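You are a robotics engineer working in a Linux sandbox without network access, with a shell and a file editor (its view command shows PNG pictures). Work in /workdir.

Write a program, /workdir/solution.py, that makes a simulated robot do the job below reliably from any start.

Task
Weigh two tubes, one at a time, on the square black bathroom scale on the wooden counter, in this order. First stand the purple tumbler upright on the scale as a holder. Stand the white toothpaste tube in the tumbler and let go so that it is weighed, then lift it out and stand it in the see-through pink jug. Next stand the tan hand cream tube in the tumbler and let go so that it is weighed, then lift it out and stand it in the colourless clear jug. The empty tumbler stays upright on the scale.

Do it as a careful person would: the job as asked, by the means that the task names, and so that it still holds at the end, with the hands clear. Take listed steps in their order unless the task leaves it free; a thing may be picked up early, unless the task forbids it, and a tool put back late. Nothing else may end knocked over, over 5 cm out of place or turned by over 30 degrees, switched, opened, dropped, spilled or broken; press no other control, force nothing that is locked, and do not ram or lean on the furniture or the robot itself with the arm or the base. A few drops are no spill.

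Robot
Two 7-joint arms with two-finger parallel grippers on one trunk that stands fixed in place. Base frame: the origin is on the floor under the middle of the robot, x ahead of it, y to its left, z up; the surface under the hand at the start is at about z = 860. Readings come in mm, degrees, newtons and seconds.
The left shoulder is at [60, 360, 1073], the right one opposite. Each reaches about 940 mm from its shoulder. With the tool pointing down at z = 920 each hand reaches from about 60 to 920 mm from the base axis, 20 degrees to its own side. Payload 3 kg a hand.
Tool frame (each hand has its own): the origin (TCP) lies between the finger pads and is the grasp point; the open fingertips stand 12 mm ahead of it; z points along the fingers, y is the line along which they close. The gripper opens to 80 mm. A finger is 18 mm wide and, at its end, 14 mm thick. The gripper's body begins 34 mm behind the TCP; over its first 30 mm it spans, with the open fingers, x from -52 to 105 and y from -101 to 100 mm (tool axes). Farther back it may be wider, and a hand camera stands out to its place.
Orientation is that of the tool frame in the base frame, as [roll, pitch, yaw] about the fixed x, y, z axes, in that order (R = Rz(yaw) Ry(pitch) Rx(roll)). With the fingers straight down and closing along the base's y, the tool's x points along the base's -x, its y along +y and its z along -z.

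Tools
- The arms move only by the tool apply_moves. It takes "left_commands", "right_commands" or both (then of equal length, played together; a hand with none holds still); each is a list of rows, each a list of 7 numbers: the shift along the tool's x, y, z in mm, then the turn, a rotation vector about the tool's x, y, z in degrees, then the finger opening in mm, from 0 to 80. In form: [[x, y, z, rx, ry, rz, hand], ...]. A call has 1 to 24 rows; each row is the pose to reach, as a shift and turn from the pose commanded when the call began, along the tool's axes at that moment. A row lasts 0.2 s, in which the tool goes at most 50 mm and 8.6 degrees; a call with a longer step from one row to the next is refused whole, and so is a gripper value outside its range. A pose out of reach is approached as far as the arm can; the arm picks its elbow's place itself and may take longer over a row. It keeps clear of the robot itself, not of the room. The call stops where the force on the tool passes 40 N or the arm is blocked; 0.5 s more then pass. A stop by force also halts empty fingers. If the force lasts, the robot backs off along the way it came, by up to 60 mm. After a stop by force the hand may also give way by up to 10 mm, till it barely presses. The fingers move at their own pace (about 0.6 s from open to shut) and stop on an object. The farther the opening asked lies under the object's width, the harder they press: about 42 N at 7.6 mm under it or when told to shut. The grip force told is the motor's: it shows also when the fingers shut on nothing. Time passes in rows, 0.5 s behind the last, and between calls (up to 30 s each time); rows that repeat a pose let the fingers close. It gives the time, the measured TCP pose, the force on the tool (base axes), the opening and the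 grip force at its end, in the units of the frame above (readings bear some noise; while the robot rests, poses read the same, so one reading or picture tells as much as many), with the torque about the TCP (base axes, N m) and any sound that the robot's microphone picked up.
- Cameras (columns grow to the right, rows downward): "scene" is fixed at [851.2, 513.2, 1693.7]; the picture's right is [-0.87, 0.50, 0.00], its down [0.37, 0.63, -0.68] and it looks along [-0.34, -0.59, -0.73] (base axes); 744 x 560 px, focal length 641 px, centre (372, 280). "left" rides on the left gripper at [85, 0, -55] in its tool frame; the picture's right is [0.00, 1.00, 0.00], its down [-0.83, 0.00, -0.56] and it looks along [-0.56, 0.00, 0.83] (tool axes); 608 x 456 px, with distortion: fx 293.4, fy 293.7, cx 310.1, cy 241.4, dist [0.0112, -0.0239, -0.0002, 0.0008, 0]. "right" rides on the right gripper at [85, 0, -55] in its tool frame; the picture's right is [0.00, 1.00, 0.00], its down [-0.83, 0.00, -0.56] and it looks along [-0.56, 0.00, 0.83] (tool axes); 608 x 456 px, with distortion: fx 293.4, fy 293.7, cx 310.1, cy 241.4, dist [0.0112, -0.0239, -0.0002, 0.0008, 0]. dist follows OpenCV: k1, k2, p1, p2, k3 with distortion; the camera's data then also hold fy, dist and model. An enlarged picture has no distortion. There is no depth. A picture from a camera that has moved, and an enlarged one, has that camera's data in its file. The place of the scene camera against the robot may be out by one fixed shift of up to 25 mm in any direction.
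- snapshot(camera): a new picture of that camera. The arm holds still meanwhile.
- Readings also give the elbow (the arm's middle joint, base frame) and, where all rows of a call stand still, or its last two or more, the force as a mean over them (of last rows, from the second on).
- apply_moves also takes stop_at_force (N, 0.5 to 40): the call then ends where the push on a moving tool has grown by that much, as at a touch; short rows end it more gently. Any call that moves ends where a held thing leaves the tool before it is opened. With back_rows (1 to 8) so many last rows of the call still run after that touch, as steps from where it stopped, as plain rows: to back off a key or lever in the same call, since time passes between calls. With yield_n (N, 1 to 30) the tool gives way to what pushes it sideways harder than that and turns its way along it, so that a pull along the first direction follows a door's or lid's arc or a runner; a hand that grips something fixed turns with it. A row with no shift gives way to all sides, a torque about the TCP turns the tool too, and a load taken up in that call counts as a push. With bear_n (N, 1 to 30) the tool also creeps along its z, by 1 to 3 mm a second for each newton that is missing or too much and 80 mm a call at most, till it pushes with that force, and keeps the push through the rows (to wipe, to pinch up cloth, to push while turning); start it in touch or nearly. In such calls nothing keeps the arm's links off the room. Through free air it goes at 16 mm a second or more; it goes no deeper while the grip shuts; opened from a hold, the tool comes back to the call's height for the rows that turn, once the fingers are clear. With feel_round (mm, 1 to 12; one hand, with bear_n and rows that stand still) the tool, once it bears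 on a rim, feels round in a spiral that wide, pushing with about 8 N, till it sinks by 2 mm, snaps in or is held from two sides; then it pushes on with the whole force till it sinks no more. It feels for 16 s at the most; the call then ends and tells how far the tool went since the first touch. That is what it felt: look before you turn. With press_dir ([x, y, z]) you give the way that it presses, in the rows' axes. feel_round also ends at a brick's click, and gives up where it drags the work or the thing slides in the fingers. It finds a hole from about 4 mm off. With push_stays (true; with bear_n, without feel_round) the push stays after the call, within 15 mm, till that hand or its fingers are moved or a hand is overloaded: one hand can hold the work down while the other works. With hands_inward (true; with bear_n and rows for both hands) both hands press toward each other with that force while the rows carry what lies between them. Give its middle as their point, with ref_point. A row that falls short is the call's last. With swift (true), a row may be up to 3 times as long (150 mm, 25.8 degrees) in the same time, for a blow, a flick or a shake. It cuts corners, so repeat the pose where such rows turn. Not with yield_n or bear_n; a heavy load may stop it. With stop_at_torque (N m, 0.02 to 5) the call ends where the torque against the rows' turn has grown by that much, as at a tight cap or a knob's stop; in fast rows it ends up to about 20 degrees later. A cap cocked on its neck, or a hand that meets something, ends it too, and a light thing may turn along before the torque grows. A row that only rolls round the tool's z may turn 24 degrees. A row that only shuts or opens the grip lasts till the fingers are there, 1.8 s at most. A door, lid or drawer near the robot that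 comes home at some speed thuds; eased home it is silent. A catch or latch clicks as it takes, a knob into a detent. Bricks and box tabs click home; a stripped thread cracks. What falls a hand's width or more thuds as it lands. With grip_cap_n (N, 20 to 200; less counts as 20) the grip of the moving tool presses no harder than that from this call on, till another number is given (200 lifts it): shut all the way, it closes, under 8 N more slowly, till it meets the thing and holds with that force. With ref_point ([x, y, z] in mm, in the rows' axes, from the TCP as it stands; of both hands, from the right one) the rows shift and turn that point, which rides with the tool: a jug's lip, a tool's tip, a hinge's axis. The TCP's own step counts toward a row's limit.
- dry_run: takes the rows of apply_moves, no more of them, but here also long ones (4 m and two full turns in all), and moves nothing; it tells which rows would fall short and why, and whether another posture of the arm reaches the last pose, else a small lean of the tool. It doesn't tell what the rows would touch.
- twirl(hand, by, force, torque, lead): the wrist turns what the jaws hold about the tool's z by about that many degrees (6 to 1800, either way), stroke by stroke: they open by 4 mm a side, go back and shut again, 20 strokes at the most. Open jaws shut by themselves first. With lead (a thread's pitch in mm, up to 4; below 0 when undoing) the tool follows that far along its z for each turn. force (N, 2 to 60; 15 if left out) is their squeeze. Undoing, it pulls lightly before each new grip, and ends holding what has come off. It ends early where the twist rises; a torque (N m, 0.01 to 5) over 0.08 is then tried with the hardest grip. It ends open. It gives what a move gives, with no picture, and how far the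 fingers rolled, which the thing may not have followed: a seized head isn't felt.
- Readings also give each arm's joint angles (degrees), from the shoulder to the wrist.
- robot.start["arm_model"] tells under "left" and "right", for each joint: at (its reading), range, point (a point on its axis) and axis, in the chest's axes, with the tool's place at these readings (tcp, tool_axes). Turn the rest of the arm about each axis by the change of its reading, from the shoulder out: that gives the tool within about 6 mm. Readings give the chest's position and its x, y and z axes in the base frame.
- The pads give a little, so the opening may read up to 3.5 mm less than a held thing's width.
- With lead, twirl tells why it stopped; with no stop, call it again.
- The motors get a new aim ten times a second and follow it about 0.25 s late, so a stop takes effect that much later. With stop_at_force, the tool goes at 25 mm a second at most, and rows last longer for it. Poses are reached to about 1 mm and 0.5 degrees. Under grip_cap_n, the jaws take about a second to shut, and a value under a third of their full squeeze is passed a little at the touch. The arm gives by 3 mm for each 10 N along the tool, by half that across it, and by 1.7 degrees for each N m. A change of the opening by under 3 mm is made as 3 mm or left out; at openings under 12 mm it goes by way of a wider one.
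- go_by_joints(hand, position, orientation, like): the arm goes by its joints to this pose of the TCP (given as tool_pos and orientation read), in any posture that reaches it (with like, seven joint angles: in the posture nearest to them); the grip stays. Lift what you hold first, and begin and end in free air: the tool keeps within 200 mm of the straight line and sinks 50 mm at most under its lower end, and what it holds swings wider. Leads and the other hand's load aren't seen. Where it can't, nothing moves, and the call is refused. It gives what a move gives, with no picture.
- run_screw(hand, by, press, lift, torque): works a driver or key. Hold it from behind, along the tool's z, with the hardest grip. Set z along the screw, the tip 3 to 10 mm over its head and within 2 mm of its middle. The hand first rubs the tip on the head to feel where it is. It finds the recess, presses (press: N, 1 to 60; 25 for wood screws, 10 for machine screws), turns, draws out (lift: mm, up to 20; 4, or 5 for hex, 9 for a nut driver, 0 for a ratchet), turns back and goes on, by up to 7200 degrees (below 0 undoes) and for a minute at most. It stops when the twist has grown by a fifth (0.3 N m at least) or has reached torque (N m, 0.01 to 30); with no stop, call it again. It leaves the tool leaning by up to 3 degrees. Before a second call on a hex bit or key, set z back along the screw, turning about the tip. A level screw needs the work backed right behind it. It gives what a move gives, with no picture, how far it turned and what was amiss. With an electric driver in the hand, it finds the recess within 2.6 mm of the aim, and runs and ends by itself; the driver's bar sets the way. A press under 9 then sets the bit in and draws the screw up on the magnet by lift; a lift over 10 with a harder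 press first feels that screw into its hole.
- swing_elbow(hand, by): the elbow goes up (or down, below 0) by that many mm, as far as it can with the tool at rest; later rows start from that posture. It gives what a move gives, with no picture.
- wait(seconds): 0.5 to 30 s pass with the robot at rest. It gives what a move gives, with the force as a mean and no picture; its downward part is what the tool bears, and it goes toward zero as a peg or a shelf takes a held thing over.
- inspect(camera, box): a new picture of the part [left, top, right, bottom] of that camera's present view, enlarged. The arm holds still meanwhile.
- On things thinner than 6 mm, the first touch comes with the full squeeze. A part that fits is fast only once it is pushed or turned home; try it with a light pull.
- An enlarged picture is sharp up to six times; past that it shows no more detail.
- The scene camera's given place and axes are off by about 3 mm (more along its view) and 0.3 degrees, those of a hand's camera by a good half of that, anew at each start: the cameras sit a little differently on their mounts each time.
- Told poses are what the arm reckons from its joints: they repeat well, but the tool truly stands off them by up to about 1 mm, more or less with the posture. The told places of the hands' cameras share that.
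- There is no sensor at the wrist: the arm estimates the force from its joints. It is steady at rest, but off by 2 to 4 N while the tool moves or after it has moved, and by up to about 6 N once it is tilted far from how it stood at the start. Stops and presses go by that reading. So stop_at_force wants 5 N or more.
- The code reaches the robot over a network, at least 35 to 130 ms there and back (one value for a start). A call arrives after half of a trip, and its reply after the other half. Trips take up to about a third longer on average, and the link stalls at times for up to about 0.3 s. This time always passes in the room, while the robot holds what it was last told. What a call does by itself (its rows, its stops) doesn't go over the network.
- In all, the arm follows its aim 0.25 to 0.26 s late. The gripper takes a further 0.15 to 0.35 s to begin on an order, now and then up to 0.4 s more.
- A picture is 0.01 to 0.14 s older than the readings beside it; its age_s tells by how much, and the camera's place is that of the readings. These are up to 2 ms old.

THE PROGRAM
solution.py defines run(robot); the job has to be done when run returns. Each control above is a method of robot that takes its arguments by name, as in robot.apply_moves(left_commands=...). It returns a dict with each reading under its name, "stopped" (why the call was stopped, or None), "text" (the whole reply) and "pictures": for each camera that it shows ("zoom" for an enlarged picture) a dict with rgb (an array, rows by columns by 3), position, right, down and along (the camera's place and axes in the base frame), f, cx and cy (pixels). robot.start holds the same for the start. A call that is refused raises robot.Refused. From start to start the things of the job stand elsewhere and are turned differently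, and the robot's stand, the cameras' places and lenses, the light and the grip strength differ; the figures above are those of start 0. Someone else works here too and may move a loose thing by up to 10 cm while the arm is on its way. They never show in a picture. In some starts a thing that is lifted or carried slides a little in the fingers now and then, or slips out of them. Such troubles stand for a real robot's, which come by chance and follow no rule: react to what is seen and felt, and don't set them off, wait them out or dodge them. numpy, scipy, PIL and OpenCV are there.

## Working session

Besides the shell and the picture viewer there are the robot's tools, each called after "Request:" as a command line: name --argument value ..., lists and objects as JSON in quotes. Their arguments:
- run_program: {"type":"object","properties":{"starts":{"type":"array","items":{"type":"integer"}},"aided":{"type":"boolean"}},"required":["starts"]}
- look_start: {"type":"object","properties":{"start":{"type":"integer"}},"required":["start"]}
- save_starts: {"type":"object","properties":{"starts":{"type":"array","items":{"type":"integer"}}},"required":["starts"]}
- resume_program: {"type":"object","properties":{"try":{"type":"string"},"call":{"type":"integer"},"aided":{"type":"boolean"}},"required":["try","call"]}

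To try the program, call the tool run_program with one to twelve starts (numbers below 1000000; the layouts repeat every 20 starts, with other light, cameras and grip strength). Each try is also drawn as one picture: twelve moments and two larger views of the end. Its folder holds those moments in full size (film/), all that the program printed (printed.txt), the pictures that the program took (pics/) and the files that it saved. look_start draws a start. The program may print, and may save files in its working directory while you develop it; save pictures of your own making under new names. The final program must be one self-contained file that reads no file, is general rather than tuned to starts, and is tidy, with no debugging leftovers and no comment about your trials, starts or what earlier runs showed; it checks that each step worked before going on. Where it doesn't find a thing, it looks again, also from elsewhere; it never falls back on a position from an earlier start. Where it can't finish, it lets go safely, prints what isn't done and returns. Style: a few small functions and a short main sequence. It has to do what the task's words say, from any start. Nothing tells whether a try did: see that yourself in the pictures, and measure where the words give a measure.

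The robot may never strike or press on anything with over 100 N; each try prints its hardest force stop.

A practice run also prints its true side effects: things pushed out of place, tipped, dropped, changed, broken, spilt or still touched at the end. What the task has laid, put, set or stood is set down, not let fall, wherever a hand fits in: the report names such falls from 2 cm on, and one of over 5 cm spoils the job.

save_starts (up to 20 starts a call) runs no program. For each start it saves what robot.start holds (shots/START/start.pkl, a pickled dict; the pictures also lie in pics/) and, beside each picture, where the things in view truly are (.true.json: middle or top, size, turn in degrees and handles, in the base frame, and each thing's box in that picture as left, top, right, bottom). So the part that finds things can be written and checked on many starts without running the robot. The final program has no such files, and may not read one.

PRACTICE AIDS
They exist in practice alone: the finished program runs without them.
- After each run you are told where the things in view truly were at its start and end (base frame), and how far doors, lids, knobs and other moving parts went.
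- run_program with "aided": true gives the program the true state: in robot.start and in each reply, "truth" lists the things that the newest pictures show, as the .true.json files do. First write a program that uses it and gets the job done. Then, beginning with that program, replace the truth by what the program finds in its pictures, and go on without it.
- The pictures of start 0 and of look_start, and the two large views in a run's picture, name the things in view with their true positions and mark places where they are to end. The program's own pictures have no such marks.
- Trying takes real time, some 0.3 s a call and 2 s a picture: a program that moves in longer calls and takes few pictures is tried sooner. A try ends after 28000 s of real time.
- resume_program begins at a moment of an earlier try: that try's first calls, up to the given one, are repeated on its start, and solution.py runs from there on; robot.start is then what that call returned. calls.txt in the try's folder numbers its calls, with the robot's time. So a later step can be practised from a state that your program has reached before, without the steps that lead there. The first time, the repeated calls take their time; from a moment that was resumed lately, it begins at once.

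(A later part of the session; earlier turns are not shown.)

Request:
run_program --starts '[220,221,222,223,224,225,226,227,228,229,230,231]' --aided true

```text
start 220: the program ran to its end; ended at 498 s after 253 calls; force stops 0; side effects: none; picture: runs/018_start220/film.png
truly, at the start (base frame, mm): tumbler middle [481.0, -139.0, 912.0], turned 87.0 degrees; bathroom scale pan top [572.0, -350.0, 884.0], turned 90.0 degrees; toothpaste tube middle [541.0, 99.0, 935.0], turned 109.0 degrees; water mug middle [700.0, -72.0, 917.0], turned 90.0 degrees; hand cream tube middle [512.0, 193.0, 922.0], turned 164.0 degrees; water mug middle [697.0, 202.0, 917.0], turned 89.0 degrees; label printer print button middle [600.0, 388.0, 901.0], slid to -0.0 (shut 0.0, open 2.0); label printer switch middle [599.0, 435.0, 903.0], turned to 0.0 degrees (shut 0.0, open 24.0); label printer tape lid middle [676.0, 410.0, 905.0], turned to -0.0 degrees (shut 0.0, open 100.0); label printer middle [640.0, 410.0, 880.0], turned -90.0 degrees; bathroom scale middle [590.0, -350.0, 872.0], turned 90.0 degrees; dehumidifier switch middle [892.0, -315.0, 1128.0], turned to -0.0 degrees (shut 0.0, open 24.0)
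truly, at the end (base frame, mm): tumbler middle [533.0, -274.0, 936.0], turned 87.0 degrees; bathroom scale pan top [572.0, -350.0, 884.0], turned 90.0 degrees; toothpaste tube middle [702.0, -88.0, 939.0], turned 137.0 degrees; water mug middle [700.0, -72.0, 917.0], turned 90.0 degrees; hand cream tube middle [695.0, 187.0, 926.0], turned 128.0 degrees; water mug middle [697.0, 202.0, 917.0], turned 89.0 degrees; label printer switch middle [599.0, 435.0, 903.0], turned to 0.0 degrees (shut 0.0, open 24.0); label printer print button middle [600.0, 388.0, 901.0], slid to -0.0 (shut 0.0, open 2.0); label printer middle [640.0, 410.0, 880.0], turned -90.0 degrees; label printer tape lid middle [676.0, 410.0, 905.0], turned to -0.0 degrees (shut 0.0, open 100.0); bathroom scale middle [590.0, -350.0, 872.0], turned 90.0 degrees; carbon monoxide alarm middle [639.0, 630.0, 875.0], turned -90.0 degrees; carbon monoxide alarm battery lid middle [668.0, 630.0, 888.0], turned to -0.0 degrees (shut 0.0, open 120.0)
truly, parts that move: label printer print button slides from 0 (shut) to 2 (open) mm: -0 at the start, -0 to -0 on the way, -0 at the end; label printer switch turns from 0 (shut) to 24 (open) degrees: 0 at the start, 0 to 0 on the way, 0 at the end; label printer tape lid turns from 0 (shut) to 100 (open) degrees: -0 at the start, -0 to -0 on the way, -0 at the end; dehumidifier switch turns from 0 (shut) to 24 (open) degrees: -0 at the start, -0 to -0 on the way, -0 at the end; carbon monoxide alarm test button slides from 0 (shut) to 2 (open) mm: -0 at the start, -0 to -0 on the way, -0 at the end; carbon monoxide alarm battery lid turns from 0 (shut) to 120 (open) degrees: -0 at the start, -0 to -0 on the way, -0 at the end; shoe dryer timer turns from 0 (shut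) to 180 (open) degrees: 0 at the start, 0 to 0 on the way, 0 at the end; labels drawer slides from 0 (shut) to 465 (open) mm: 0 at the start, 0 to 0 on the way, 0 at the end
Looking again: the tumbler is not where it was.
Looking again: the hand cream is not where it was.
Looking again: the hand cream slipped from the fingers.
Looking again: the hand cream slipped from the fingers.
Done.

start 221: the program ran to its end; ended at 309 s after 164 calls; force stops 0; side effects: none; picture: runs/018_start221/film.png
truly, at the start (base frame, mm): tumbler middle [655.0, -91.0, 912.0], turned -80.0 degrees; bathroom scale pan top [672.0, -300.0, 884.0], turned 90.0 degrees; toothpaste tube middle [670.0, 108.0, 935.0], turned -101.0 degrees; water mug middle [800.0, -22.0, 917.0], turned 90.0 degrees; hand cream tube middle [587.0, 187.0, 922.0], turned -47.0 degrees; water mug middle [724.0, 257.0, 917.0], turned 90.0 degrees
truly, at the end (base frame, mm): tumbler middle [607.0, -215.0, 936.0], turned -73.0 degrees; bathroom scale pan top [672.0, -300.0, 884.0], turned 90.0 degrees; toothpaste tube middle [802.0, -41.0, 939.0], turned 20.0 degrees; water mug middle [800.0, -22.0, 917.0], turned 90.0 degrees; hand cream tube middle [725.0, 243.0, 926.0], turned -46.0 degrees; water mug middle [724.0, 257.0, 917.0], turned 90.0 degrees; label printer switch middle [699.0, 485.0, 903.0], turned to 0.0 degrees (shut 0.0, open 24.0); label printer print button middle [700.0, 438.0, 901.0], slid to -0.0 (shut 0.0, open 2.0)
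truly, parts that move: label printer switch turns from 0 (shut) to 24 (open) degrees: 0 at the start, 0 to 0 on the way, 0 at the end; label printer print button slides from 0 (shut) to 2 (open) mm: -0 at the start, -0 to -0 on the way, -0 at the end; shoe dryer timer turns from 0 (shut) to 180 (open) degrees: 0 at the start, 0 to 0 on the way, 0 at the end; dehumidifier switch turns from 0 (shut) to 24 (open) degrees: -0 at the start, -0 to -0 on the way, -0 at the end; labels drawer slides from 0 (shut) to 465 (open) mm: 0 at the start, 0 to 0 on the way, 0 at the end; label printer tape lid turns from 0 (shut) to 100 (open) degrees: -0 at the start, -0 to -0 on the way, -0 at the end; carbon monoxide alarm test button slides from 0 (shut) to 2 (open) mm: -0 at the start, -0 to -0 on the way, -0 at the end; sewing drawer slides from 0 (shut) to 465 (open) mm: 0 at the start, 0 to 0 on the way, 0 at the end
Looking again: the tumbler is not where it was.
Done.

start 222: the program ran to its end; ended at 293 s after 153 calls; force stops 0; side effects: none; picture: runs/018_start222/film.png
truly, at the start (base frame, mm): tumbler middle [598.0, -39.0, 912.0], turned 12.0 degrees; bathroom scale pan top [622.0, -300.0, 884.0], turned 90.0 degrees; toothpaste tube middle [520.0, 80.0, 935.0], turned -123.0 degrees; water mug middle [750.0, -22.0, 917.0], turned 90.0 degrees; hand cream tube middle [583.0, 214.0, 922.0], turned -116.0 degrees; water mug middle [710.0, 204.0, 917.0], turned -116.0 degrees; label printer print button middle [650.0, 438.0, 901.0], slid to -0.0 (shut 0.0, open 2.0); bathroom scale middle [640.0, -300.0, 872.0], turned 90.0 degrees
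truly, at the end (base frame, mm): tumbler middle [584.0, -234.0, 936.0], turned 12.0 degrees; bathroom scale pan top [622.0, -300.0, 884.0], turned 90.0 degrees; toothpaste tube middle [748.0, -41.0, 939.0], turned 4.0 degrees; water mug middle [750.0, -22.0, 917.0], turned 90.0 degrees; hand cream tube middle [720.0, 221.0, 926.0], turned -56.0 degrees; water mug middle [710.0, 204.0, 917.0], turned -116.0 degrees; label printer switch middle [650.0, 485.0, 903.0], turned to 0.0 degrees (shut 0.0, open 24.0); label printer print button middle [650.0, 438.0, 901.0], slid to -0.0 (shut 0.0, open 2.0); label printer middle [690.0, 460.0, 880.0], turned -90.0 degrees; label printer tape lid middle [726.0, 460.0, 905.0], turned to -0.0 degrees (shut 0.0, open 100.0); carbon monoxide alarm test button middle [660.0, 672.0, 891.0], slid to -0.0 (shut 0.0, open 2.0)
truly, parts that move: label printer print button slides from 0 (shut) to 2 (open) mm: -0 at the start, -0 to -0 on the way, -0 at the end; label printer switch turns from 0 (shut) to 24 (open) degrees: 0 at the start, 0 to 0 on the way, 0 at the end; label printer tape lid turns from 0 (shut) to 100 (open) degrees: -0 at the start, -0 to -0 on the way, -0 at the end; carbon monoxide alarm test button slides from 0 (shut) to 2 (open) mm: -0 at the start, -0 to -0 on the way, -0 at the end; shoe dryer timer turns from 0 (shut) to 180 (open) degrees: 0 at the start, 0 to 0 on the way, 0 at the end; labels drawer slides from 0 (shut) to 465 (open) mm: 0 at the start, 0 to 0 on the way, 0 at the end; dehumidifier switch turns from 0 (shut) to 24 (open) degrees: -0 at the start, -0 to -0 on the way, -0 at the end
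Done.

start 223: the program ran to its end; ended at 311 s after 171 calls; force stops 0; side effects: none; picture: runs/018_start223/film.png
truly, at the start (base frame, mm): tumbler middle [546.0, -27.0, 912.0], turned 86.0 degrees; bathroom scale pan top [622.0, -250.0, 884.0], turned 90.0 degrees; toothpaste tube middle [537.0, 117.0, 935.0], turned -92.0 degrees; water mug middle [750.0, 28.0, 917.0], turned 90.0 degrees; hand cream tube middle [529.0, 263.0, 922.0], turned 5.0 degrees; water mug middle [699.0, 201.0, 917.0], turned -90.0 degrees; dehumidifier switch middle [942.0, -215.0, 1128.0], turned to -0.0 degrees (shut 0.0, open 24.0); bathroom scale middle [640.0, -250.0, 872.0], turned 90.0 degrees; label printer print button middle [650.0, 488.0, 901.0], slid to -0.0 (shut 0.0, open 2.0); label printer switch middle [650.0, 535.0, 903.0], turned to 0.0 degrees (shut 0.0, open 24.0); polishing pad middle [845.0, -200.0, 875.0]; label printer middle [690.0, 510.0, 880.0], turned -90.0 degrees; label printer tape lid middle [726.0, 510.0, 905.0], turned to -0.0 degrees (shut 0.0, open 100.0)
truly, at the end (base frame, mm): tumbler middle [604.0, -211.0, 936.0], turned 86.0 degrees; bathroom scale pan top [622.0, -250.0, 884.0], turned 90.0 degrees; toothpaste tube middle [749.0, 11.0, 939.0], turned -46.0 degrees; water mug middle [750.0, 28.0, 917.0], turned 90.0 degrees; hand cream tube middle [700.0, 220.0, 926.0], turned -49.0 degrees; water mug middle [699.0, 201.0, 917.0], turned -90.0 degrees; label printer switch middle [650.0, 535.0, 903.0], turned to 0.0 degrees (shut 0.0, open 24.0); label printer print button middle [650.0, 488.0, 901.0], slid to -0.0 (shut 0.0, open 2.0); label printer middle [690.0, 510.0, 880.0], turned -90.0 degrees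; label printer tape lid middle [726.0, 510.0, 905.0], turned to -0.0 degrees (shut 0.0, open 100.0)
truly, parts that move: dehumidifier switch turns from 0 (shut) to 24 (open) degrees: -0 at the start, -0 to -0 on the way, -0 at the end; label printer print button slides from 0 (shut) to 2 (open) mm: -0 at the start, -0 to -0 on the way, -0 at the end; label printer switch turns from 0 (shut) to 24 (open) degrees: 0 at the start, 0 to 0 on the way, 0 at the end; label printer tape lid turns from 0 (shut) to 100 (open) degrees: -0 at the start, -0 to -0 on the way, -0 at the end; shoe dryer timer turns from 0 (shut) to 180 (open) degrees: 0 at the start, 0 to 0 on the way, 0 at the end; labels drawer slides from 0 (shut) to 465 (open) mm: 0 at the start, 0 to 0 on the way, 0 at the end
Looking again: the hand cream slipped from the fingers.
Done.

start 224: the program ran to its end; ended at 323 s after 173 calls; force stops 0; side effects: none; picture: runs/018_start224/film.png
truly, at the start (base frame, mm): tumbler middle [595.0, -97.0, 912.0], turned 168.0 degrees; bathroom scale pan top [672.0, -300.0, 884.0], turned 90.0 degrees; toothpaste tube middle [585.0, 53.0, 935.0], turned 44.0 degrees; water mug middle [800.0, -22.0, 917.0], turned 90.0 degrees; hand cream tube middle [574.0, 137.0, 922.0], turned -165.0 degrees; water mug middle [747.0, 189.0, 917.0], turned 80.0 degrees; label printer print button middle [700.0, 438.0, 901.0], slid to -0.0 (shut 0.0, open 2.0); label printer switch middle [700.0, 485.0, 903.0], turned to 0.0 degrees (shut 0.0, open 24.0)
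truly, at the end (base frame, mm): tumbler middle [612.0, -214.0, 936.0], turned 168.0 degrees; bathroom scale pan top [672.0, -300.0, 884.0], turned 90.0 degrees; toothpaste tube middle [802.0, -42.0, 939.0], turned 23.0 degrees; water mug middle [800.0, -22.0, 917.0], turned 90.0 degrees; hand cream tube middle [741.0, 170.0, 926.0], turned 129.0 degrees; water mug middle [747.0, 189.0, 917.0], turned 80.0 degrees; label printer switch middle [700.0, 485.0, 903.0], turned to 0.0 degrees (shut 0.0, open 24.0); label printer print button middle [700.0, 438.0, 901.0], slid to -0.0 (shut 0.0, open 2.0)
truly, parts that move: label printer print button slides from 0 (shut) to 2 (open) mm: -0 at the start, -0 to -0 on the way, -0 at the end; label printer switch turns from 0 (shut) to 24 (open) degrees: 0 at the start, 0 to 0 on the way, 0 at the end; shoe dryer timer turns from 0 (shut) to 180 (open) degrees: 0 at the start, 0 to 0 on the way, 0 at the end; dehumidifier switch turns from 0 (shut) to 24 (open) degrees: -0 at the start, -0 to -0 on the way, -0 at the end; labels drawer slides from 0 (shut) to 465 (open) mm: 0 at the start, 0 to 0 on the way, 0 at the end; label printer tape lid turns from 0 (shut) to 100 (open) degrees: -0 at the start, -0 to -0 on the way, -0 at the end
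Looking again: the hand cream slipped from the fingers.
Done.

start 225: the program ran to its end; ended at 1920 s after 468 calls; force stops 0; side effects: hand cream tube on the floor; picture: runs/018_start225/film.png
truly, at the start (base frame, mm): tumbler middle [595.0, -91.0, 912.0], turned 50.0 degrees; bathroom scale pan top [672.0, -350.0, 884.0], turned 90.0 degrees; toothpaste tube middle [628.0, 112.0, 935.0], turned -14.0 degrees; water mug middle [800.0, -72.0, 917.0], turned 90.0 degrees; hand cream tube middle [607.0, 215.0, 922.0], turned -153.0 degrees; water mug middle [765.0, 129.0, 917.0], turned -52.0 degrees; bathroom scale middle [690.0, -350.0, 872.0], turned 90.0 degrees; dehumidifier switch middle [992.0, -315.0, 1128.0], turned to -0.0 degrees (shut 0.0, open 24.0); label printer print button middle [700.0, 388.0, 901.0], slid to -0.0 (shut 0.0, open 2.0)
truly, at the end (base frame, mm): tumbler middle [618.0, -262.0, 936.0], turned 50.0 degrees; bathroom scale pan top [672.0, -350.0, 884.0], turned 90.0 degrees; toothpaste tube middle [803.0, -92.0, 939.0], turned 11.0 degrees; water mug middle [800.0, -72.0, 917.0], turned 90.0 degrees; hand cream tube middle [21.0, -314.0, 13.0], turned -63.0 degrees; water mug middle [765.0, 129.0, 917.0], turned -52.0 degrees; label printer switch middle [699.0, 435.0, 903.0], turned to 0.0 degrees (shut 0.0, open 24.0); label printer print button middle [700.0, 388.0, 901.0], slid to -0.0 (shut 0.0, open 2.0)
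truly, parts that move: dehumidifier switch turns from 0 (shut) to 24 (open) degrees: -0 at the start, -0 to -0 on the way, -0 at the end; label printer print button slides from 0 (shut) to 2 (open) mm: -0 at the start, -0 to -0 on the way, -0 at the end; label printer switch turns from 0 (shut) to 24 (open) degrees: 0 at the start, 0 to 0 on the way, 0 at the end; shoe dryer timer turns from 0 (shut) to 180 (open) degrees: 0 at the start, 0 to 0 on the way, 0 at the end; labels drawer slides from 0 (shut) to 465 (open) mm: 0 at the start, 0 to 0 on the way, 0 at the end; label printer tape lid turns from 0 (shut) to 100 (open) degrees: -0 at the start, -0 to -0 on the way, -0 at the end; carbon monoxide alarm test button slides from 0 (shut) to 2 (open) mm: -0 at the start, -0 to -0 on the way, -0 at the end
Looking again: the hand cream slipped from the fingers.
Looking again: there is no way to grip the hand cream.
Looking again: the hand cream is not where it was.
Looking again: there is no way to grip the hand cream.
Looking again: I cannot see the hand cream.
Looking again: the hand cream is not where it was.
Looking again: there is no way to grip the hand cream.
Looking again: there is no way to grip the hand cream.
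Looking again: there is no way to grip the hand cream.
Looking again: I cannot see the hand cream.
Looking again: I cannot see the hand cream.
Looking again: the hand cream is not where it was.
Looking again: I cannot see the hand cream.
Looking again: there is no way to grip the hand cream.
Looking again: there is no way to grip the hand cream.
Not done: the hand cream does not stand in or on the tumbler.

start 226: the program ran to its end; ended at 285 s after 158 calls; force stops 0; side effects: none; picture: runs/018_start226/film.png
truly, at the start (base frame, mm): tumbler middle [575.0, -66.0, 912.0], turned -120.0 degrees; bathroom scale pan top [672.0, -300.0, 884.0], turned 90.0 degrees; toothpaste tube middle [601.0, 59.0, 935.0], turned -115.0 degrees; water mug middle [772.0, 9.0, 917.0], turned -83.0 degrees; hand cream tube middle [598.0, 152.0, 922.0], turned 63.0 degrees; water mug middle [786.0, 236.0, 917.0], turned 91.0 degrees; bathroom scale middle [690.0, -300.0, 872.0], turned 90.0 degrees; dehumidifier switch middle [992.0, -265.0, 1128.0], turned to -0.0 degrees (shut 0.0, open 24.0)
truly, at the end (base frame, mm): tumbler middle [611.0, -214.0, 936.0], turned -120.0 degrees; bathroom scale pan top [672.0, -300.0, 884.0], turned 90.0 degrees; toothpaste tube middle [770.0, 31.0, 939.0], turned -46.0 degrees; water mug middle [772.0, 9.0, 917.0], turned -83.0 degrees; hand cream tube middle [786.0, 222.0, 926.0], turned 135.0 degrees; water mug middle [786.0, 236.0, 917.0], turned 91.0 degrees; label printer switch middle [699.0, 485.0, 903.0], turned to 0.0 degrees (shut 0.0, open 24.0); label printer print button middle [700.0, 438.0, 901.0], slid to -0.0 (shut 0.0, open 2.0)
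truly, parts that move: dehumidifier switch turns from 0 (shut) to 24 (open) degrees: -0 at the start, -0 to -0 on the way, -0 at the end; label printer switch turns from 0 (shut) to 24 (open) degrees: 0 at the start, 0 to 0 on the way, 0 at the end; label printer print button slides from 0 (shut) to 2 (open) mm: -0 at the start, -0 to -0 on the way, -0 at the end; shoe dryer timer turns from 0 (shut) to 180 (open) degrees: 0 at the start, 0 to 0 on the way, 0 at the end; labels drawer slides from 0 (shut) to 465 (open) mm: 0 at the start, 0 to 0 on the way, 0 at the end; label printer tape lid turns from 0 (shut) to 100 (open) degrees: -0 at the start, -0 to -0 on the way, -0 at the end
Done.

start 227: the program ran to its end; ended at 255 s after 153 calls; force stops 0; side effects: none; picture: runs/018_start227/film.png
truly, at the start (base frame, mm): tumbler middle [577.0, -138.0, 912.0], turned -18.0 degrees; bathroom scale pan top [622.0, -350.0, 884.0], turned 90.0 degrees; toothpaste tube middle [610.0, -41.0, 935.0], turned 4.0 degrees; water mug middle [750.0, -72.0, 917.0], turned 90.0 degrees; hand cream tube middle [540.0, 79.0, 922.0], turned 46.0 degrees; water mug middle [701.0, 108.0, 917.0], turned 149.0 degrees; bathroom scale middle [640.0, -350.0, 872.0], turned 90.0 degrees; dehumidifier switch middle [942.0, -315.0, 1128.0], turned to -0.0 degrees (shut 0.0, open 24.0); polishing pad middle [845.0, -300.0, 875.0]; label printer print button middle [650.0, 388.0, 901.0], slid to -0.0 (shut 0.0, open 2.0)
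truly, at the end (base frame, mm): tumbler middle [571.0, -258.0, 936.0], turned -18.0 degrees; bathroom scale pan top [622.0, -350.0, 884.0], turned 90.0 degrees; toothpaste tube middle [751.0, -91.0, 939.0], turned 13.0 degrees; water mug middle [750.0, -72.0, 917.0], turned 90.0 degrees; hand cream tube middle [716.0, 104.0, 926.0], turned 127.0 degrees; water mug middle [701.0, 108.0, 917.0], turned 148.0 degrees; label printer switch middle [650.0, 435.0, 903.0], turned to 0.0 degrees (shut 0.0, open 24.0); label printer print button middle [650.0, 388.0, 901.0], slid to -0.0 (shut 0.0, open 2.0); carbon monoxide alarm test button middle [660.0, 622.0, 891.0], slid to -0.0 (shut 0.0, open 2.0); bathroom scale middle [640.0, -350.0, 872.0], turned 90.0 degrees; label printer middle [690.0, 410.0, 880.0], turned -90.0 degrees; label printer tape lid middle [726.0, 410.0, 905.0], turned to -0.0 degrees (shut 0.0, open 100.0)
truly, parts that move: dehumidifier switch turns from 0 (shut) to 24 (open) degrees: -0 at the start, -0 to -0 on the way, -0 at the end; label printer print button slides from 0 (shut) to 2 (open) mm: -0 at the start, -0 to -0 on the way, -0 at the end; label printer switch turns from 0 (shut) to 24 (open) degrees: 0 at the start, 0 to 0 on the way, 0 at the end; carbon monoxide alarm test button slides from 0 (shut) to 2 (open) mm: -0 at the start, -0 to -0 on the way, -0 at the end; label printer tape lid turns from 0 (shut) to 100 (open) degrees: -0 at the start, -0 to -0 on the way, -0 at the end; shoe dryer timer turns from 0 (shut) to 180 (open) degrees: 0 at the start, 0 to 0 on the way, 0 at the end; labels drawer slides from 0 (shut) to 465 (open) mm: 0 at the start, 0 to 0 on the way, 0 at the end
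Done.

start 228: the program ran to its end; ended at 522 s after 224 calls; force stops 0; side effects: none; picture: runs/018_start228/film.png
truly, at the start (base frame, mm): tumbler middle [516.0, -20.0, 912.0], turned 87.0 degrees; bathroom scale pan top [622.0, -300.0, 884.0], turned 90.0 degrees; toothpaste tube middle [606.0, -23.0, 935.0], turned -54.0 degrees; water mug middle [750.0, -22.0, 917.0], turned 90.0 degrees; hand cream tube middle [552.0, 165.0, 922.0], turned 4.0 degrees; water mug middle [699.0, 154.0, 917.0], turned -24.0 degrees; bathroom scale middle [640.0, -300.0, 872.0], turned 90.0 degrees; label printer print button middle [650.0, 438.0, 901.0], slid to -0.0 (shut 0.0, open 2.0); dehumidifier switch middle [942.0, -265.0, 1128.0], turned to -0.0 degrees (shut 0.0, open 24.0)
truly, at the end (base frame, mm): tumbler middle [586.0, -233.0, 936.0], turned 87.0 degrees; bathroom scale pan top [622.0, -300.0, 884.0], turned 90.0 degrees; toothpaste tube middle [747.0, -43.0, 939.0], turned -16.0 degrees; water mug middle [750.0, -22.0, 917.0], turned 90.0 degrees; hand cream tube middle [683.0, 162.0, 926.0], turned -44.0 degrees; water mug middle [699.0, 154.0, 917.0], turned -24.0 degrees; label printer switch middle [649.0, 485.0, 903.0], turned to 0.0 degrees (shut 0.0, open 24.0); label printer print button middle [650.0, 438.0, 901.0], slid to -0.0 (shut 0.0, open 2.0); label printer middle [690.0, 460.0, 880.0], turned -90.0 degrees; label printer tape lid middle [726.0, 460.0, 905.0], turned to -0.0 degrees (shut 0.0, open 100.0); carbon monoxide alarm test button middle [660.0, 672.0, 891.0], slid to -0.0 (shut 0.0, open 2.0)
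truly, parts that move: label printer print button slides from 0 (shut) to 2 (open) mm: -0 at the start, -0 to -0 on the way, -0 at the end; dehumidifier switch turns from 0 (shut) to 24 (open) degrees: -0 at the start, -0 to -0 on the way, -0 at the end; label printer switch turns from 0 (shut) to 24 (open) degrees: 0 at the start, 0 to 0 on the way, 0 at the end; label printer tape lid turns from 0 (shut) to 100 (open) degrees: -0 at the start, -0 to -0 on the way, -0 at the end; carbon monoxide alarm test button slides from 0 (shut) to 2 (open) mm: -0 at the start, -0 to -0 on the way, -0 at the end; shoe dryer timer turns from 0 (shut) to 180 (open) degrees: 0 at the start, 0 to 0 on the way, 0 at the end; labels drawer slides from 0 (shut) to 465 (open) mm: 0 at the start, 0 to 0 on the way, 0 at the end
Looking again: the toothpaste is not where it was.
Looking again: the toothpaste is not where it was.
Looking again: the toothpaste is not where it was.
Done.

start 229: the program ran to its end; ended at 279 s after 153 calls; force stops 0; side effects: none; picture: runs/018_start229/film.png
truly, at the start (base frame, mm): tumbler middle [541.0, -51.0, 912.0], turned 39.0 degrees; bathroom scale pan top [622.0, -300.0, 884.0], turned 90.0 degrees; toothpaste tube middle [522.0, 48.0, 935.0], turned -101.0 degrees; water mug middle [750.0, -22.0, 917.0], turned 90.0 degrees; hand cream tube middle [536.0, 255.0, 922.0], turned 14.0 degrees; water mug middle [750.0, 178.0, 917.0], turned 90.0 degrees; bathroom scale middle [640.0, -300.0, 872.0], turned 90.0 degrees; label printer print button middle [650.0, 438.0, 901.0], slid to -0.0 (shut 0.0, open 2.0); label printer switch middle [650.0, 485.0, 903.0], turned to 0.0 degrees (shut 0.0, open 24.0); label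 printer tape lid middle [726.0, 460.0, 905.0], turned to -0.0 degrees (shut 0.0, open 100.0); label printer middle [690.0, 460.0, 880.0], turned -90.0 degrees
truly, at the end (base frame, mm): tumbler middle [582.0, -233.0, 936.0], turned 39.0 degrees; bathroom scale pan top [622.0, -300.0, 884.0], turned 90.0 degrees; toothpaste tube middle [747.0, -43.0, 939.0], turned 16.0 degrees; water mug middle [750.0, -22.0, 917.0], turned 90.0 degrees; hand cream tube middle [750.0, 164.0, 926.0], turned -56.0 degrees; water mug middle [750.0, 178.0, 917.0], turned 90.0 degrees; label printer switch middle [650.0, 485.0, 903.0], turned to 0.0 degrees (shut 0.0, open 24.0); label printer print button middle [650.0, 438.0, 901.0], slid to -0.0 (shut 0.0, open 2.0); label printer middle [690.0, 460.0, 880.0], turned -90.0 degrees; label printer tape lid middle [726.0, 460.0, 905.0], turned to -0.0 degrees (shut 0.0, open 100.0); carbon monoxide alarm test button middle [660.0, 672.0, 891.0], slid to -0.0 (shut 0.0, open 2.0)
truly, parts that move: label printer print button slides from 0 (shut) to 2 (open) mm: -0 at the start, -0 to -0 on the way, -0 at the end; label printer switch turns from 0 (shut) to 24 (open) degrees: 0 at the start, 0 to 0 on the way, 0 at the end; label printer tape lid turns from 0 (shut) to 100 (open) degrees: -0 at the start, -0 to -0 on the way, -0 at the end; carbon monoxide alarm test button slides from 0 (shut) to 2 (open) mm: -0 at the start, -0 to -0 on the way, -0 at the end; shoe dryer timer turns from 0 (shut) to 180 (open) degrees: 0 at the start, 0 to 0 on the way, 0 at the end; labels drawer slides from 0 (shut) to 465 (open) mm: 0 at the start, 0 to 0 on the way, 0 at the end; dehumidifier switch turns from 0 (shut) to 24 (open) degrees: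 -0 at the start, -0 to -0 on the way, -0 at the end
Done.

start 230: the program ran to its end; ended at 273 s after 149 calls; force stops 0; side effects: none; picture: runs/018_start230/film.png
truly, at the start (base frame, mm): tumbler middle [581.0, -92.0, 912.0], turned -128.0 degrees; bathroom scale pan top [622.0, -300.0, 884.0], turned 90.0 degrees; toothpaste tube middle [597.0, 17.0, 935.0], turned -11.0 degrees; water mug middle [750.0, -22.0, 917.0], turned 90.0 degrees; hand cream tube middle [545.0, 204.0, 922.0], turned 119.0 degrees; water mug middle [696.0, 262.0, 917.0], turned -12.0 degrees; dehumidifier switch middle [942.0, -265.0, 1128.0], turned to -0.0 degrees (shut 0.0, open 24.0); bathroom scale middle [640.0, -300.0, 872.0], turned 90.0 degrees; polishing pad middle [845.0, -250.0, 875.0]; open beeswax tin middle [830.0, -380.0, 871.0], turned -90.0 degrees; dehumidifier middle [1020.0, -200.0, 1012.0], turned -90.0 degrees; shoe dryer timer middle [900.0, 10.0, 958.0], turned to 0.0 degrees (shut 0.0, open 180.0); label printer print button middle [650.0, 438.0, 901.0], slid to -0.0 (shut 0.0, open 2.0)
truly, at the end (base frame, mm): tumbler middle [582.0, -235.0, 936.0], turned -128.0 degrees; bathroom scale pan top [622.0, -300.0, 884.0], turned 90.0 degrees; toothpaste tube middle [752.0, -43.0, 939.0], turned -16.0 degrees; water mug middle [750.0, -22.0, 917.0], turned 90.0 degrees; hand cream tube middle [679.0, 269.0, 926.0], turned 129.0 degrees; water mug middle [696.0, 262.0, 917.0], turned -12.0 degrees; label printer switch middle [649.0, 485.0, 903.0], turned to 0.0 degrees (shut 0.0, open 24.0); label printer print button middle [650.0, 438.0, 901.0], slid to -0.0 (shut 0.0, open 2.0); label printer middle [690.0, 460.0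, 880.0], turned -90.0 degrees; label printer tape lid middle [726.0, 460.0, 905.0], turned to -0.0 degrees (shut 0.0, open 100.0); carbon monoxide alarm test button middle [660.0, 672.0, 891.0], slid to -0.0 (shut 0.0, open 2.0)
truly, parts that move: dehumidifier switch turns from 0 (shut) to 24 (open) degrees: -0 at the start, -0 to -0 on the way, -0 at the end; shoe dryer timer turns from 0 (shut) to 180 (open) degrees: 0 at the start, 0 to 0 on the way, 0 at the end; label printer print button slides from 0 (shut) to 2 (open) mm: -0 at the start, -0 to -0 on the way, -0 at the end; label printer switch turns from 0 (shut) to 24 (open) degrees: 0 at the start, 0 to 0 on the way, 0 at the end; label printer tape lid turns from 0 (shut) to 100 (open) degrees: -0 at the start, -0 to -0 on the way, -0 at the end; carbon monoxide alarm test button slides from 0 (shut) to 2 (open) mm: -0 at the start, -0 to -0 on the way, -0 at the end; labels drawer slides from 0 (shut) to 465 (open) mm: 0 at the start, 0 to 0 on the way, 0 at the end; carbon monoxide alarm battery lid turns from 0 (shut) to 120 (open) degrees: -0 at the start, -0 to -0 on the way, -0 at the end
Done.

start 231: the program ran to its end; ended at 332 s after 177 calls; force stops 0; side effects: none; picture: runs/018_start231/film.png
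truly, at the start (base frame, mm): tumbler middle [501.0, 64.0, 912.0], turned -149.0 degrees; bathroom scale pan top [572.0, -250.0, 884.0], turned 90.0 degrees; toothpaste tube middle [498.0, 153.0, 935.0], turned -17.0 degrees; water mug middle [663.0, 22.0, 917.0], turned -86.0 degrees; hand cream tube middle [488.0, 298.0, 922.0], turned 178.0 degrees; water mug middle [615.0, 267.0, 917.0], turned 105.0 degrees; dehumidifier switch middle [892.0, -215.0, 1128.0], turned to -0.0 degrees (shut 0.0, open 24.0); label printer print button middle [600.0, 488.0, 901.0], slid to -0.0 (shut 0.0, open 2.0); bathroom scale middle [590.0, -250.0, 872.0], turned 90.0 degrees; label printer switch middle [600.0, 535.0, 903.0], turned to 0.0 degrees (shut 0.0, open 24.0)
truly, at the end (base frame, mm): tumbler middle [578.0, -236.0, 936.0], turned -149.0 degrees; bathroom scale pan top [572.0, -250.0, 884.0], turned 90.0 degrees; toothpaste tube middle [660.0, 37.0, 939.0], turned -2.0 degrees; water mug middle [663.0, 22.0, 917.0], turned -86.0 degrees; hand cream tube middle [620.0, 254.0, 926.0], turned 130.0 degrees; water mug middle [615.0, 267.0, 917.0], turned 105.0 degrees; label printer switch middle [600.0, 535.0, 903.0], turned to 0.0 degrees (shut 0.0, open 24.0); label printer print button middle [600.0, 488.0, 901.0], slid to -0.0 (shut 0.0, open 2.0); label printer middle [640.0, 510.0, 880.0], turned -90.0 degrees; label printer tape lid middle [676.0, 510.0, 905.0], turned to -0.0 degrees (shut 0.0, open 100.0); face cloth middle [611.0, -682.0, 863.0], its own corners [[503.0, -545.0, 863.0], [474.0, -781.0, 863.0], [713.0, -814.0, 863.0], [742.0, -576.0, 863.0]], 100% lying open
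truly, parts that move: dehumidifier switch turns from 0 (shut) to 24 (open) degrees: -0 at the start, -0 to -0 on the way, -0 at the end; label printer print button slides from 0 (shut) to 2 (open) mm: -0 at the start, -0 to -0 on the way, -0 at the end; label printer switch turns from 0 (shut) to 24 (open) degrees: 0 at the start, 0 to 0 on the way, 0 at the end; label printer tape lid turns from 0 (shut) to 100 (open) degrees: -0 at the start, -0 to -0 on the way, -0 at the end; carbon monoxide alarm test button slides from 0 (shut) to 2 (open) mm: -0 at the start, -0 to -0 on the way, -0 at the end; shoe dryer timer turns from 0 (shut) to 180 (open) degrees: 0 at the start, 0 to 0 on the way, 0 at the end; kettle switch turns from 0 (shut) to 14 (open) degrees: 0 at the start, 0 to 0 on the way, 0 at the end
Looking again: the toothpaste slipped from the fingers.
Done.
```

```bash
cd /workdir; grep -n -B14 -A12 "slipped" runs/018_start225/out.txt | cut -c1-160 | head -40; echo; grep -n -B5 -A3 "not where" runs/018_start228/out.txt | cut -c1-160 | head -50
```

```text
36- 122.7 aim toothpaste -> pink jug [ 803.  -91. 1000.] [  8. -32.   0.] gap 9.2
37- 127.8    see toothpaste n1 v26+2 free q0.54 err -1.7 -0.5 0.9 yaw -2 tilt 0.8/1 true [ 803  -90 1084] 1s
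38- 127.8    see toothpaste n390 v26+2 free q0.57 err -1.7 -0.6 1.7 yaw -9 tilt 0.8/1 true [ 803  -90 1084] 1s
39- 127.8    see pink jug n1369 v26+2  q0.49 err 1.8 -2.5 0.0 tilt 0.0/0 true [800 -90 917] 1s
40- 127.8 aim toothpaste -> pink jug [ 802.  -93. 1000.] [  9. -32.  -1.] gap 8.3
41- 139.6    stop stopped in row 13 (right hand): the force on the tool changed by as mu [801.7, -92.9, 1000.9]
42- 139.6 lower True 1.1 gap 8.3 [864.0, 1014.0]
43- 142.7    see toothpaste n486 v28+2  q0.42 err -0.8 1.3 0.0 yaw -7 tilt 0.0/0 true [803 -92 939] 0s
44- 142.7 plan hand cream -> tumbler ('right', array([607., 216., 979.]), array([ 27., -32.,   0.]))
45- 148.2    see hand cream n486 v30+2  q0.35 err -1.8 -0.8 0.5 yaw -5 tilt 0.0/0 true [607 215 922] 1s
46- 150.2    see hand cream n486 v32+2  q0.45 err -2.4 -1.5 0.5 yaw -10 tilt 0.0/0 true [607 215 922] 1s
47- 156.2 picked hand cream gap 8.1 err -1.6 -1.8 -0.8 yaw -8 tilt 0.1/0 true [607 215 923]
48- 156.2 aim hand cream -> tumbler [ 613. -258. 1007.] [-44. -32.  -0.] gap 8.1
49- 157.7    stop stopped in row 4 (right hand): the held thing left the tool; the comma [614.8, 179.4, 1009.2]
50: 157.7 ## Looking again: the hand cream slipped from the fingers.
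51- 182.8    see tumbler n6496 v34+4  q0.53 err -1.8 -1.4 0.0 tilt 0.0/0 true [ 618 -262  936] 3s
52- 182.8    see pink jug n6496 v34+4  q0.41 err 2.3 0.1 0.0 tilt 0.0/0 true [800 -90 917] 4s
53- 182.8    see clear jug n6496 v34+4  q0.35 err 2.5 0.0 -0.5 tilt 0.0/0 true [753 143 917] 3s
54- 182.8    see hand cream n37134 v34+4  q0.06 err 520.5 -212.1 909.5 yaw 71 tilt 0.0/97 true [  21 -314   13] 8s
55- 182.8    see hand cream n36 v34+4 fix q-0.39 err 595.2 50.6 937.5 yaw -12 tilt 0.0/97 true [  21 -314   13] 0s
56- 182.8    see hand cream n1728 v34+4 free q0.16 err 711.3 462.8 900.6 yaw -71 tilt 41.9/97 true [  21 -314   13] 2s
57- 182.8    see hand cream n146184 v34+4 free q0.31 err 816.0 434.5 857.5 yaw -85 tilt 104.0/97 true [  21 -314   13] 34s
58- 182.8    see toothpaste n36870 v34+4  q0.40 err -0.1 0.0 0.0 yaw 2 tilt 0.0/0 true [803 -92 939] 10s
59- 230.9    see hand cream n37134 v34+8  q0.06 err 521.2 -214.0 909.5 yaw 70 tilt 0.0/97 true [  21 -314   13] 30s
60- 230.9    see hand cream n36 v34+8 fix q-0.43 err 595.2 50.6 937.5 yaw -12 tilt 0.0/97 true [  21 -314   13] 0s
61- 230.9    see hand cream n1728 v34+8 free q0.13 err 714.2 461.0 894.9 yaw 8 tilt 40.6/97 true [  21 -314   13] 8s
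62- 230.9    see hand cream n146184 v34+8 free q0.21 err 747.6 167.0 866.4 yaw 56 tilt 102.3/97 true [  21 -314   13] 121s

42- 208.8    dry right hand would fall short: row 4, 5, 6 (row 4: joint 7 at its end (1 is at the shoulder); short by 3.0 mm and 37.0 degrees; another posture o
43- 208.8    dry right hand would fall short: row 4, 5, 6 (row 4: joint 7 at its end (1 is at the shoulder); short by 2.0 mm and 37.0 degrees; another posture o
44- 208.8 plan toothpaste -> pink jug ('right', array([ 585., -231., 1024.]), array([125.,  24.,   0.]))
45- 212.2    see tumbler n81 v30+2  q0.47 err -0.3 2.0 0.0 tilt 0.0/0 true [ 587 -235  936] 0s
46- 212.2    see toothpaste n1 v30+2 fix q0.14 err -0.6 4.5 0.0 yaw 0 tilt 0.0/0 true [ 586 -235  963] 0s
47: 212.2 ## Looking again: the toothpaste is not where it was.
48- 236.2    see tumbler n6496 v32+4  q0.49 err -1.0 3.0 0.0 tilt 0.0/0 true [ 587 -235  936] 2s
49- 236.2    see pink jug n6496 v32+4  q0.44 err 2.3 2.0 0.0 tilt 0.0/0 true [750 -40 917] 2s
50- 236.2    see clear jug n6496 v32+4  q0.41 err 2.9 1.1 -0.5 tilt 0.0/0 true [682 161 917] 2s
--
52- 236.2    see toothpaste n36 v32+4 fix q1.17 err -0.0 3.0 0.0 yaw 0 tilt 0.0/0 true [ 586 -235  963] 0s
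53- 236.2    see hand cream n37152 v32+4  q0.40 err 1.2 1.6 0.5 yaw 6 tilt 0.0/0 true [552 165 922] 8s
54- 236.2 plan toothpaste -> pink jug ('right', array([ 586., -232., 1024.]), array([125.,  24.,   0.]))
55- 264.1    see tumbler n81 v36+2  q0.47 err -0.1 1.6 0.0 tilt 0.0/0 true [ 587 -235  936] 0s
56- 264.1    see toothpaste n1 v36+2 fix q0.18 err -0.0 3.0 0.0 yaw 0 tilt 0.0/0 true [ 586 -235  963] 0s
57: 264.1 ## Looking again: the toothpaste is not where it was.
58- 287.9    see tumbler n6496 v38+4  q0.50 err -0.4 3.2 0.0 tilt 0.0/0 true [ 587 -235  936] 2s
59- 287.9    see pink jug n6496 v38+4  q0.44 err 2.6 2.3 0.0 tilt 0.0/0 true [750 -40 917] 2s
60- 287.9    see clear jug n6496 v38+4  q0.41 err 3.0 1.4 -0.5 tilt 0.0/0 true [682 161 917] 2s
--
64- 287.9 plan toothpaste -> pink jug ('right', array([ 587., -232., 1024.]), array([125.,  24.,   0.]))
65- 315.0    see tumbler n81 v42+2  q0.47 err 0.1 1.6 0.0 tilt 0.0/0 true [ 587 -235  936] 0s
66- 315.0    see toothpaste n1 v42+2 fix q0.18 err 0.6 3.2 0.0 yaw 0 tilt 0.0/0 true [ 586 -235  963] 0s
67- 316.8    see tumbler n81 v44+2  q0.48 err 0.1 1.4 0.0 tilt 0.0/0 true [ 587 -235  936] 0s
68- 316.8    see toothpaste n1 v44+2 fix q0.16 err 0.6 3.2 0.0 yaw 0 tilt 0.0/0 true [ 586 -235  963] 0s
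69: 316.8 ## Looking again: the toothpaste is not where it was.
70- 340.7    see tumbler n6496 v46+4  q0.50 err -0.3 3.3 0.0 tilt 0.0/0 true [ 587 -235  936] 2s
71- 340.7    see pink jug n6496 v46+4  q0.45 err 1.8 2.1 0.0 tilt 0.0/0 true [750 -40 917] 1s
72- 340.7    see clear jug n6496 v46+4  q0.41 err 2.6 0.7 -0.5 tilt 0.0/0 true [682 161 917] 2s
```

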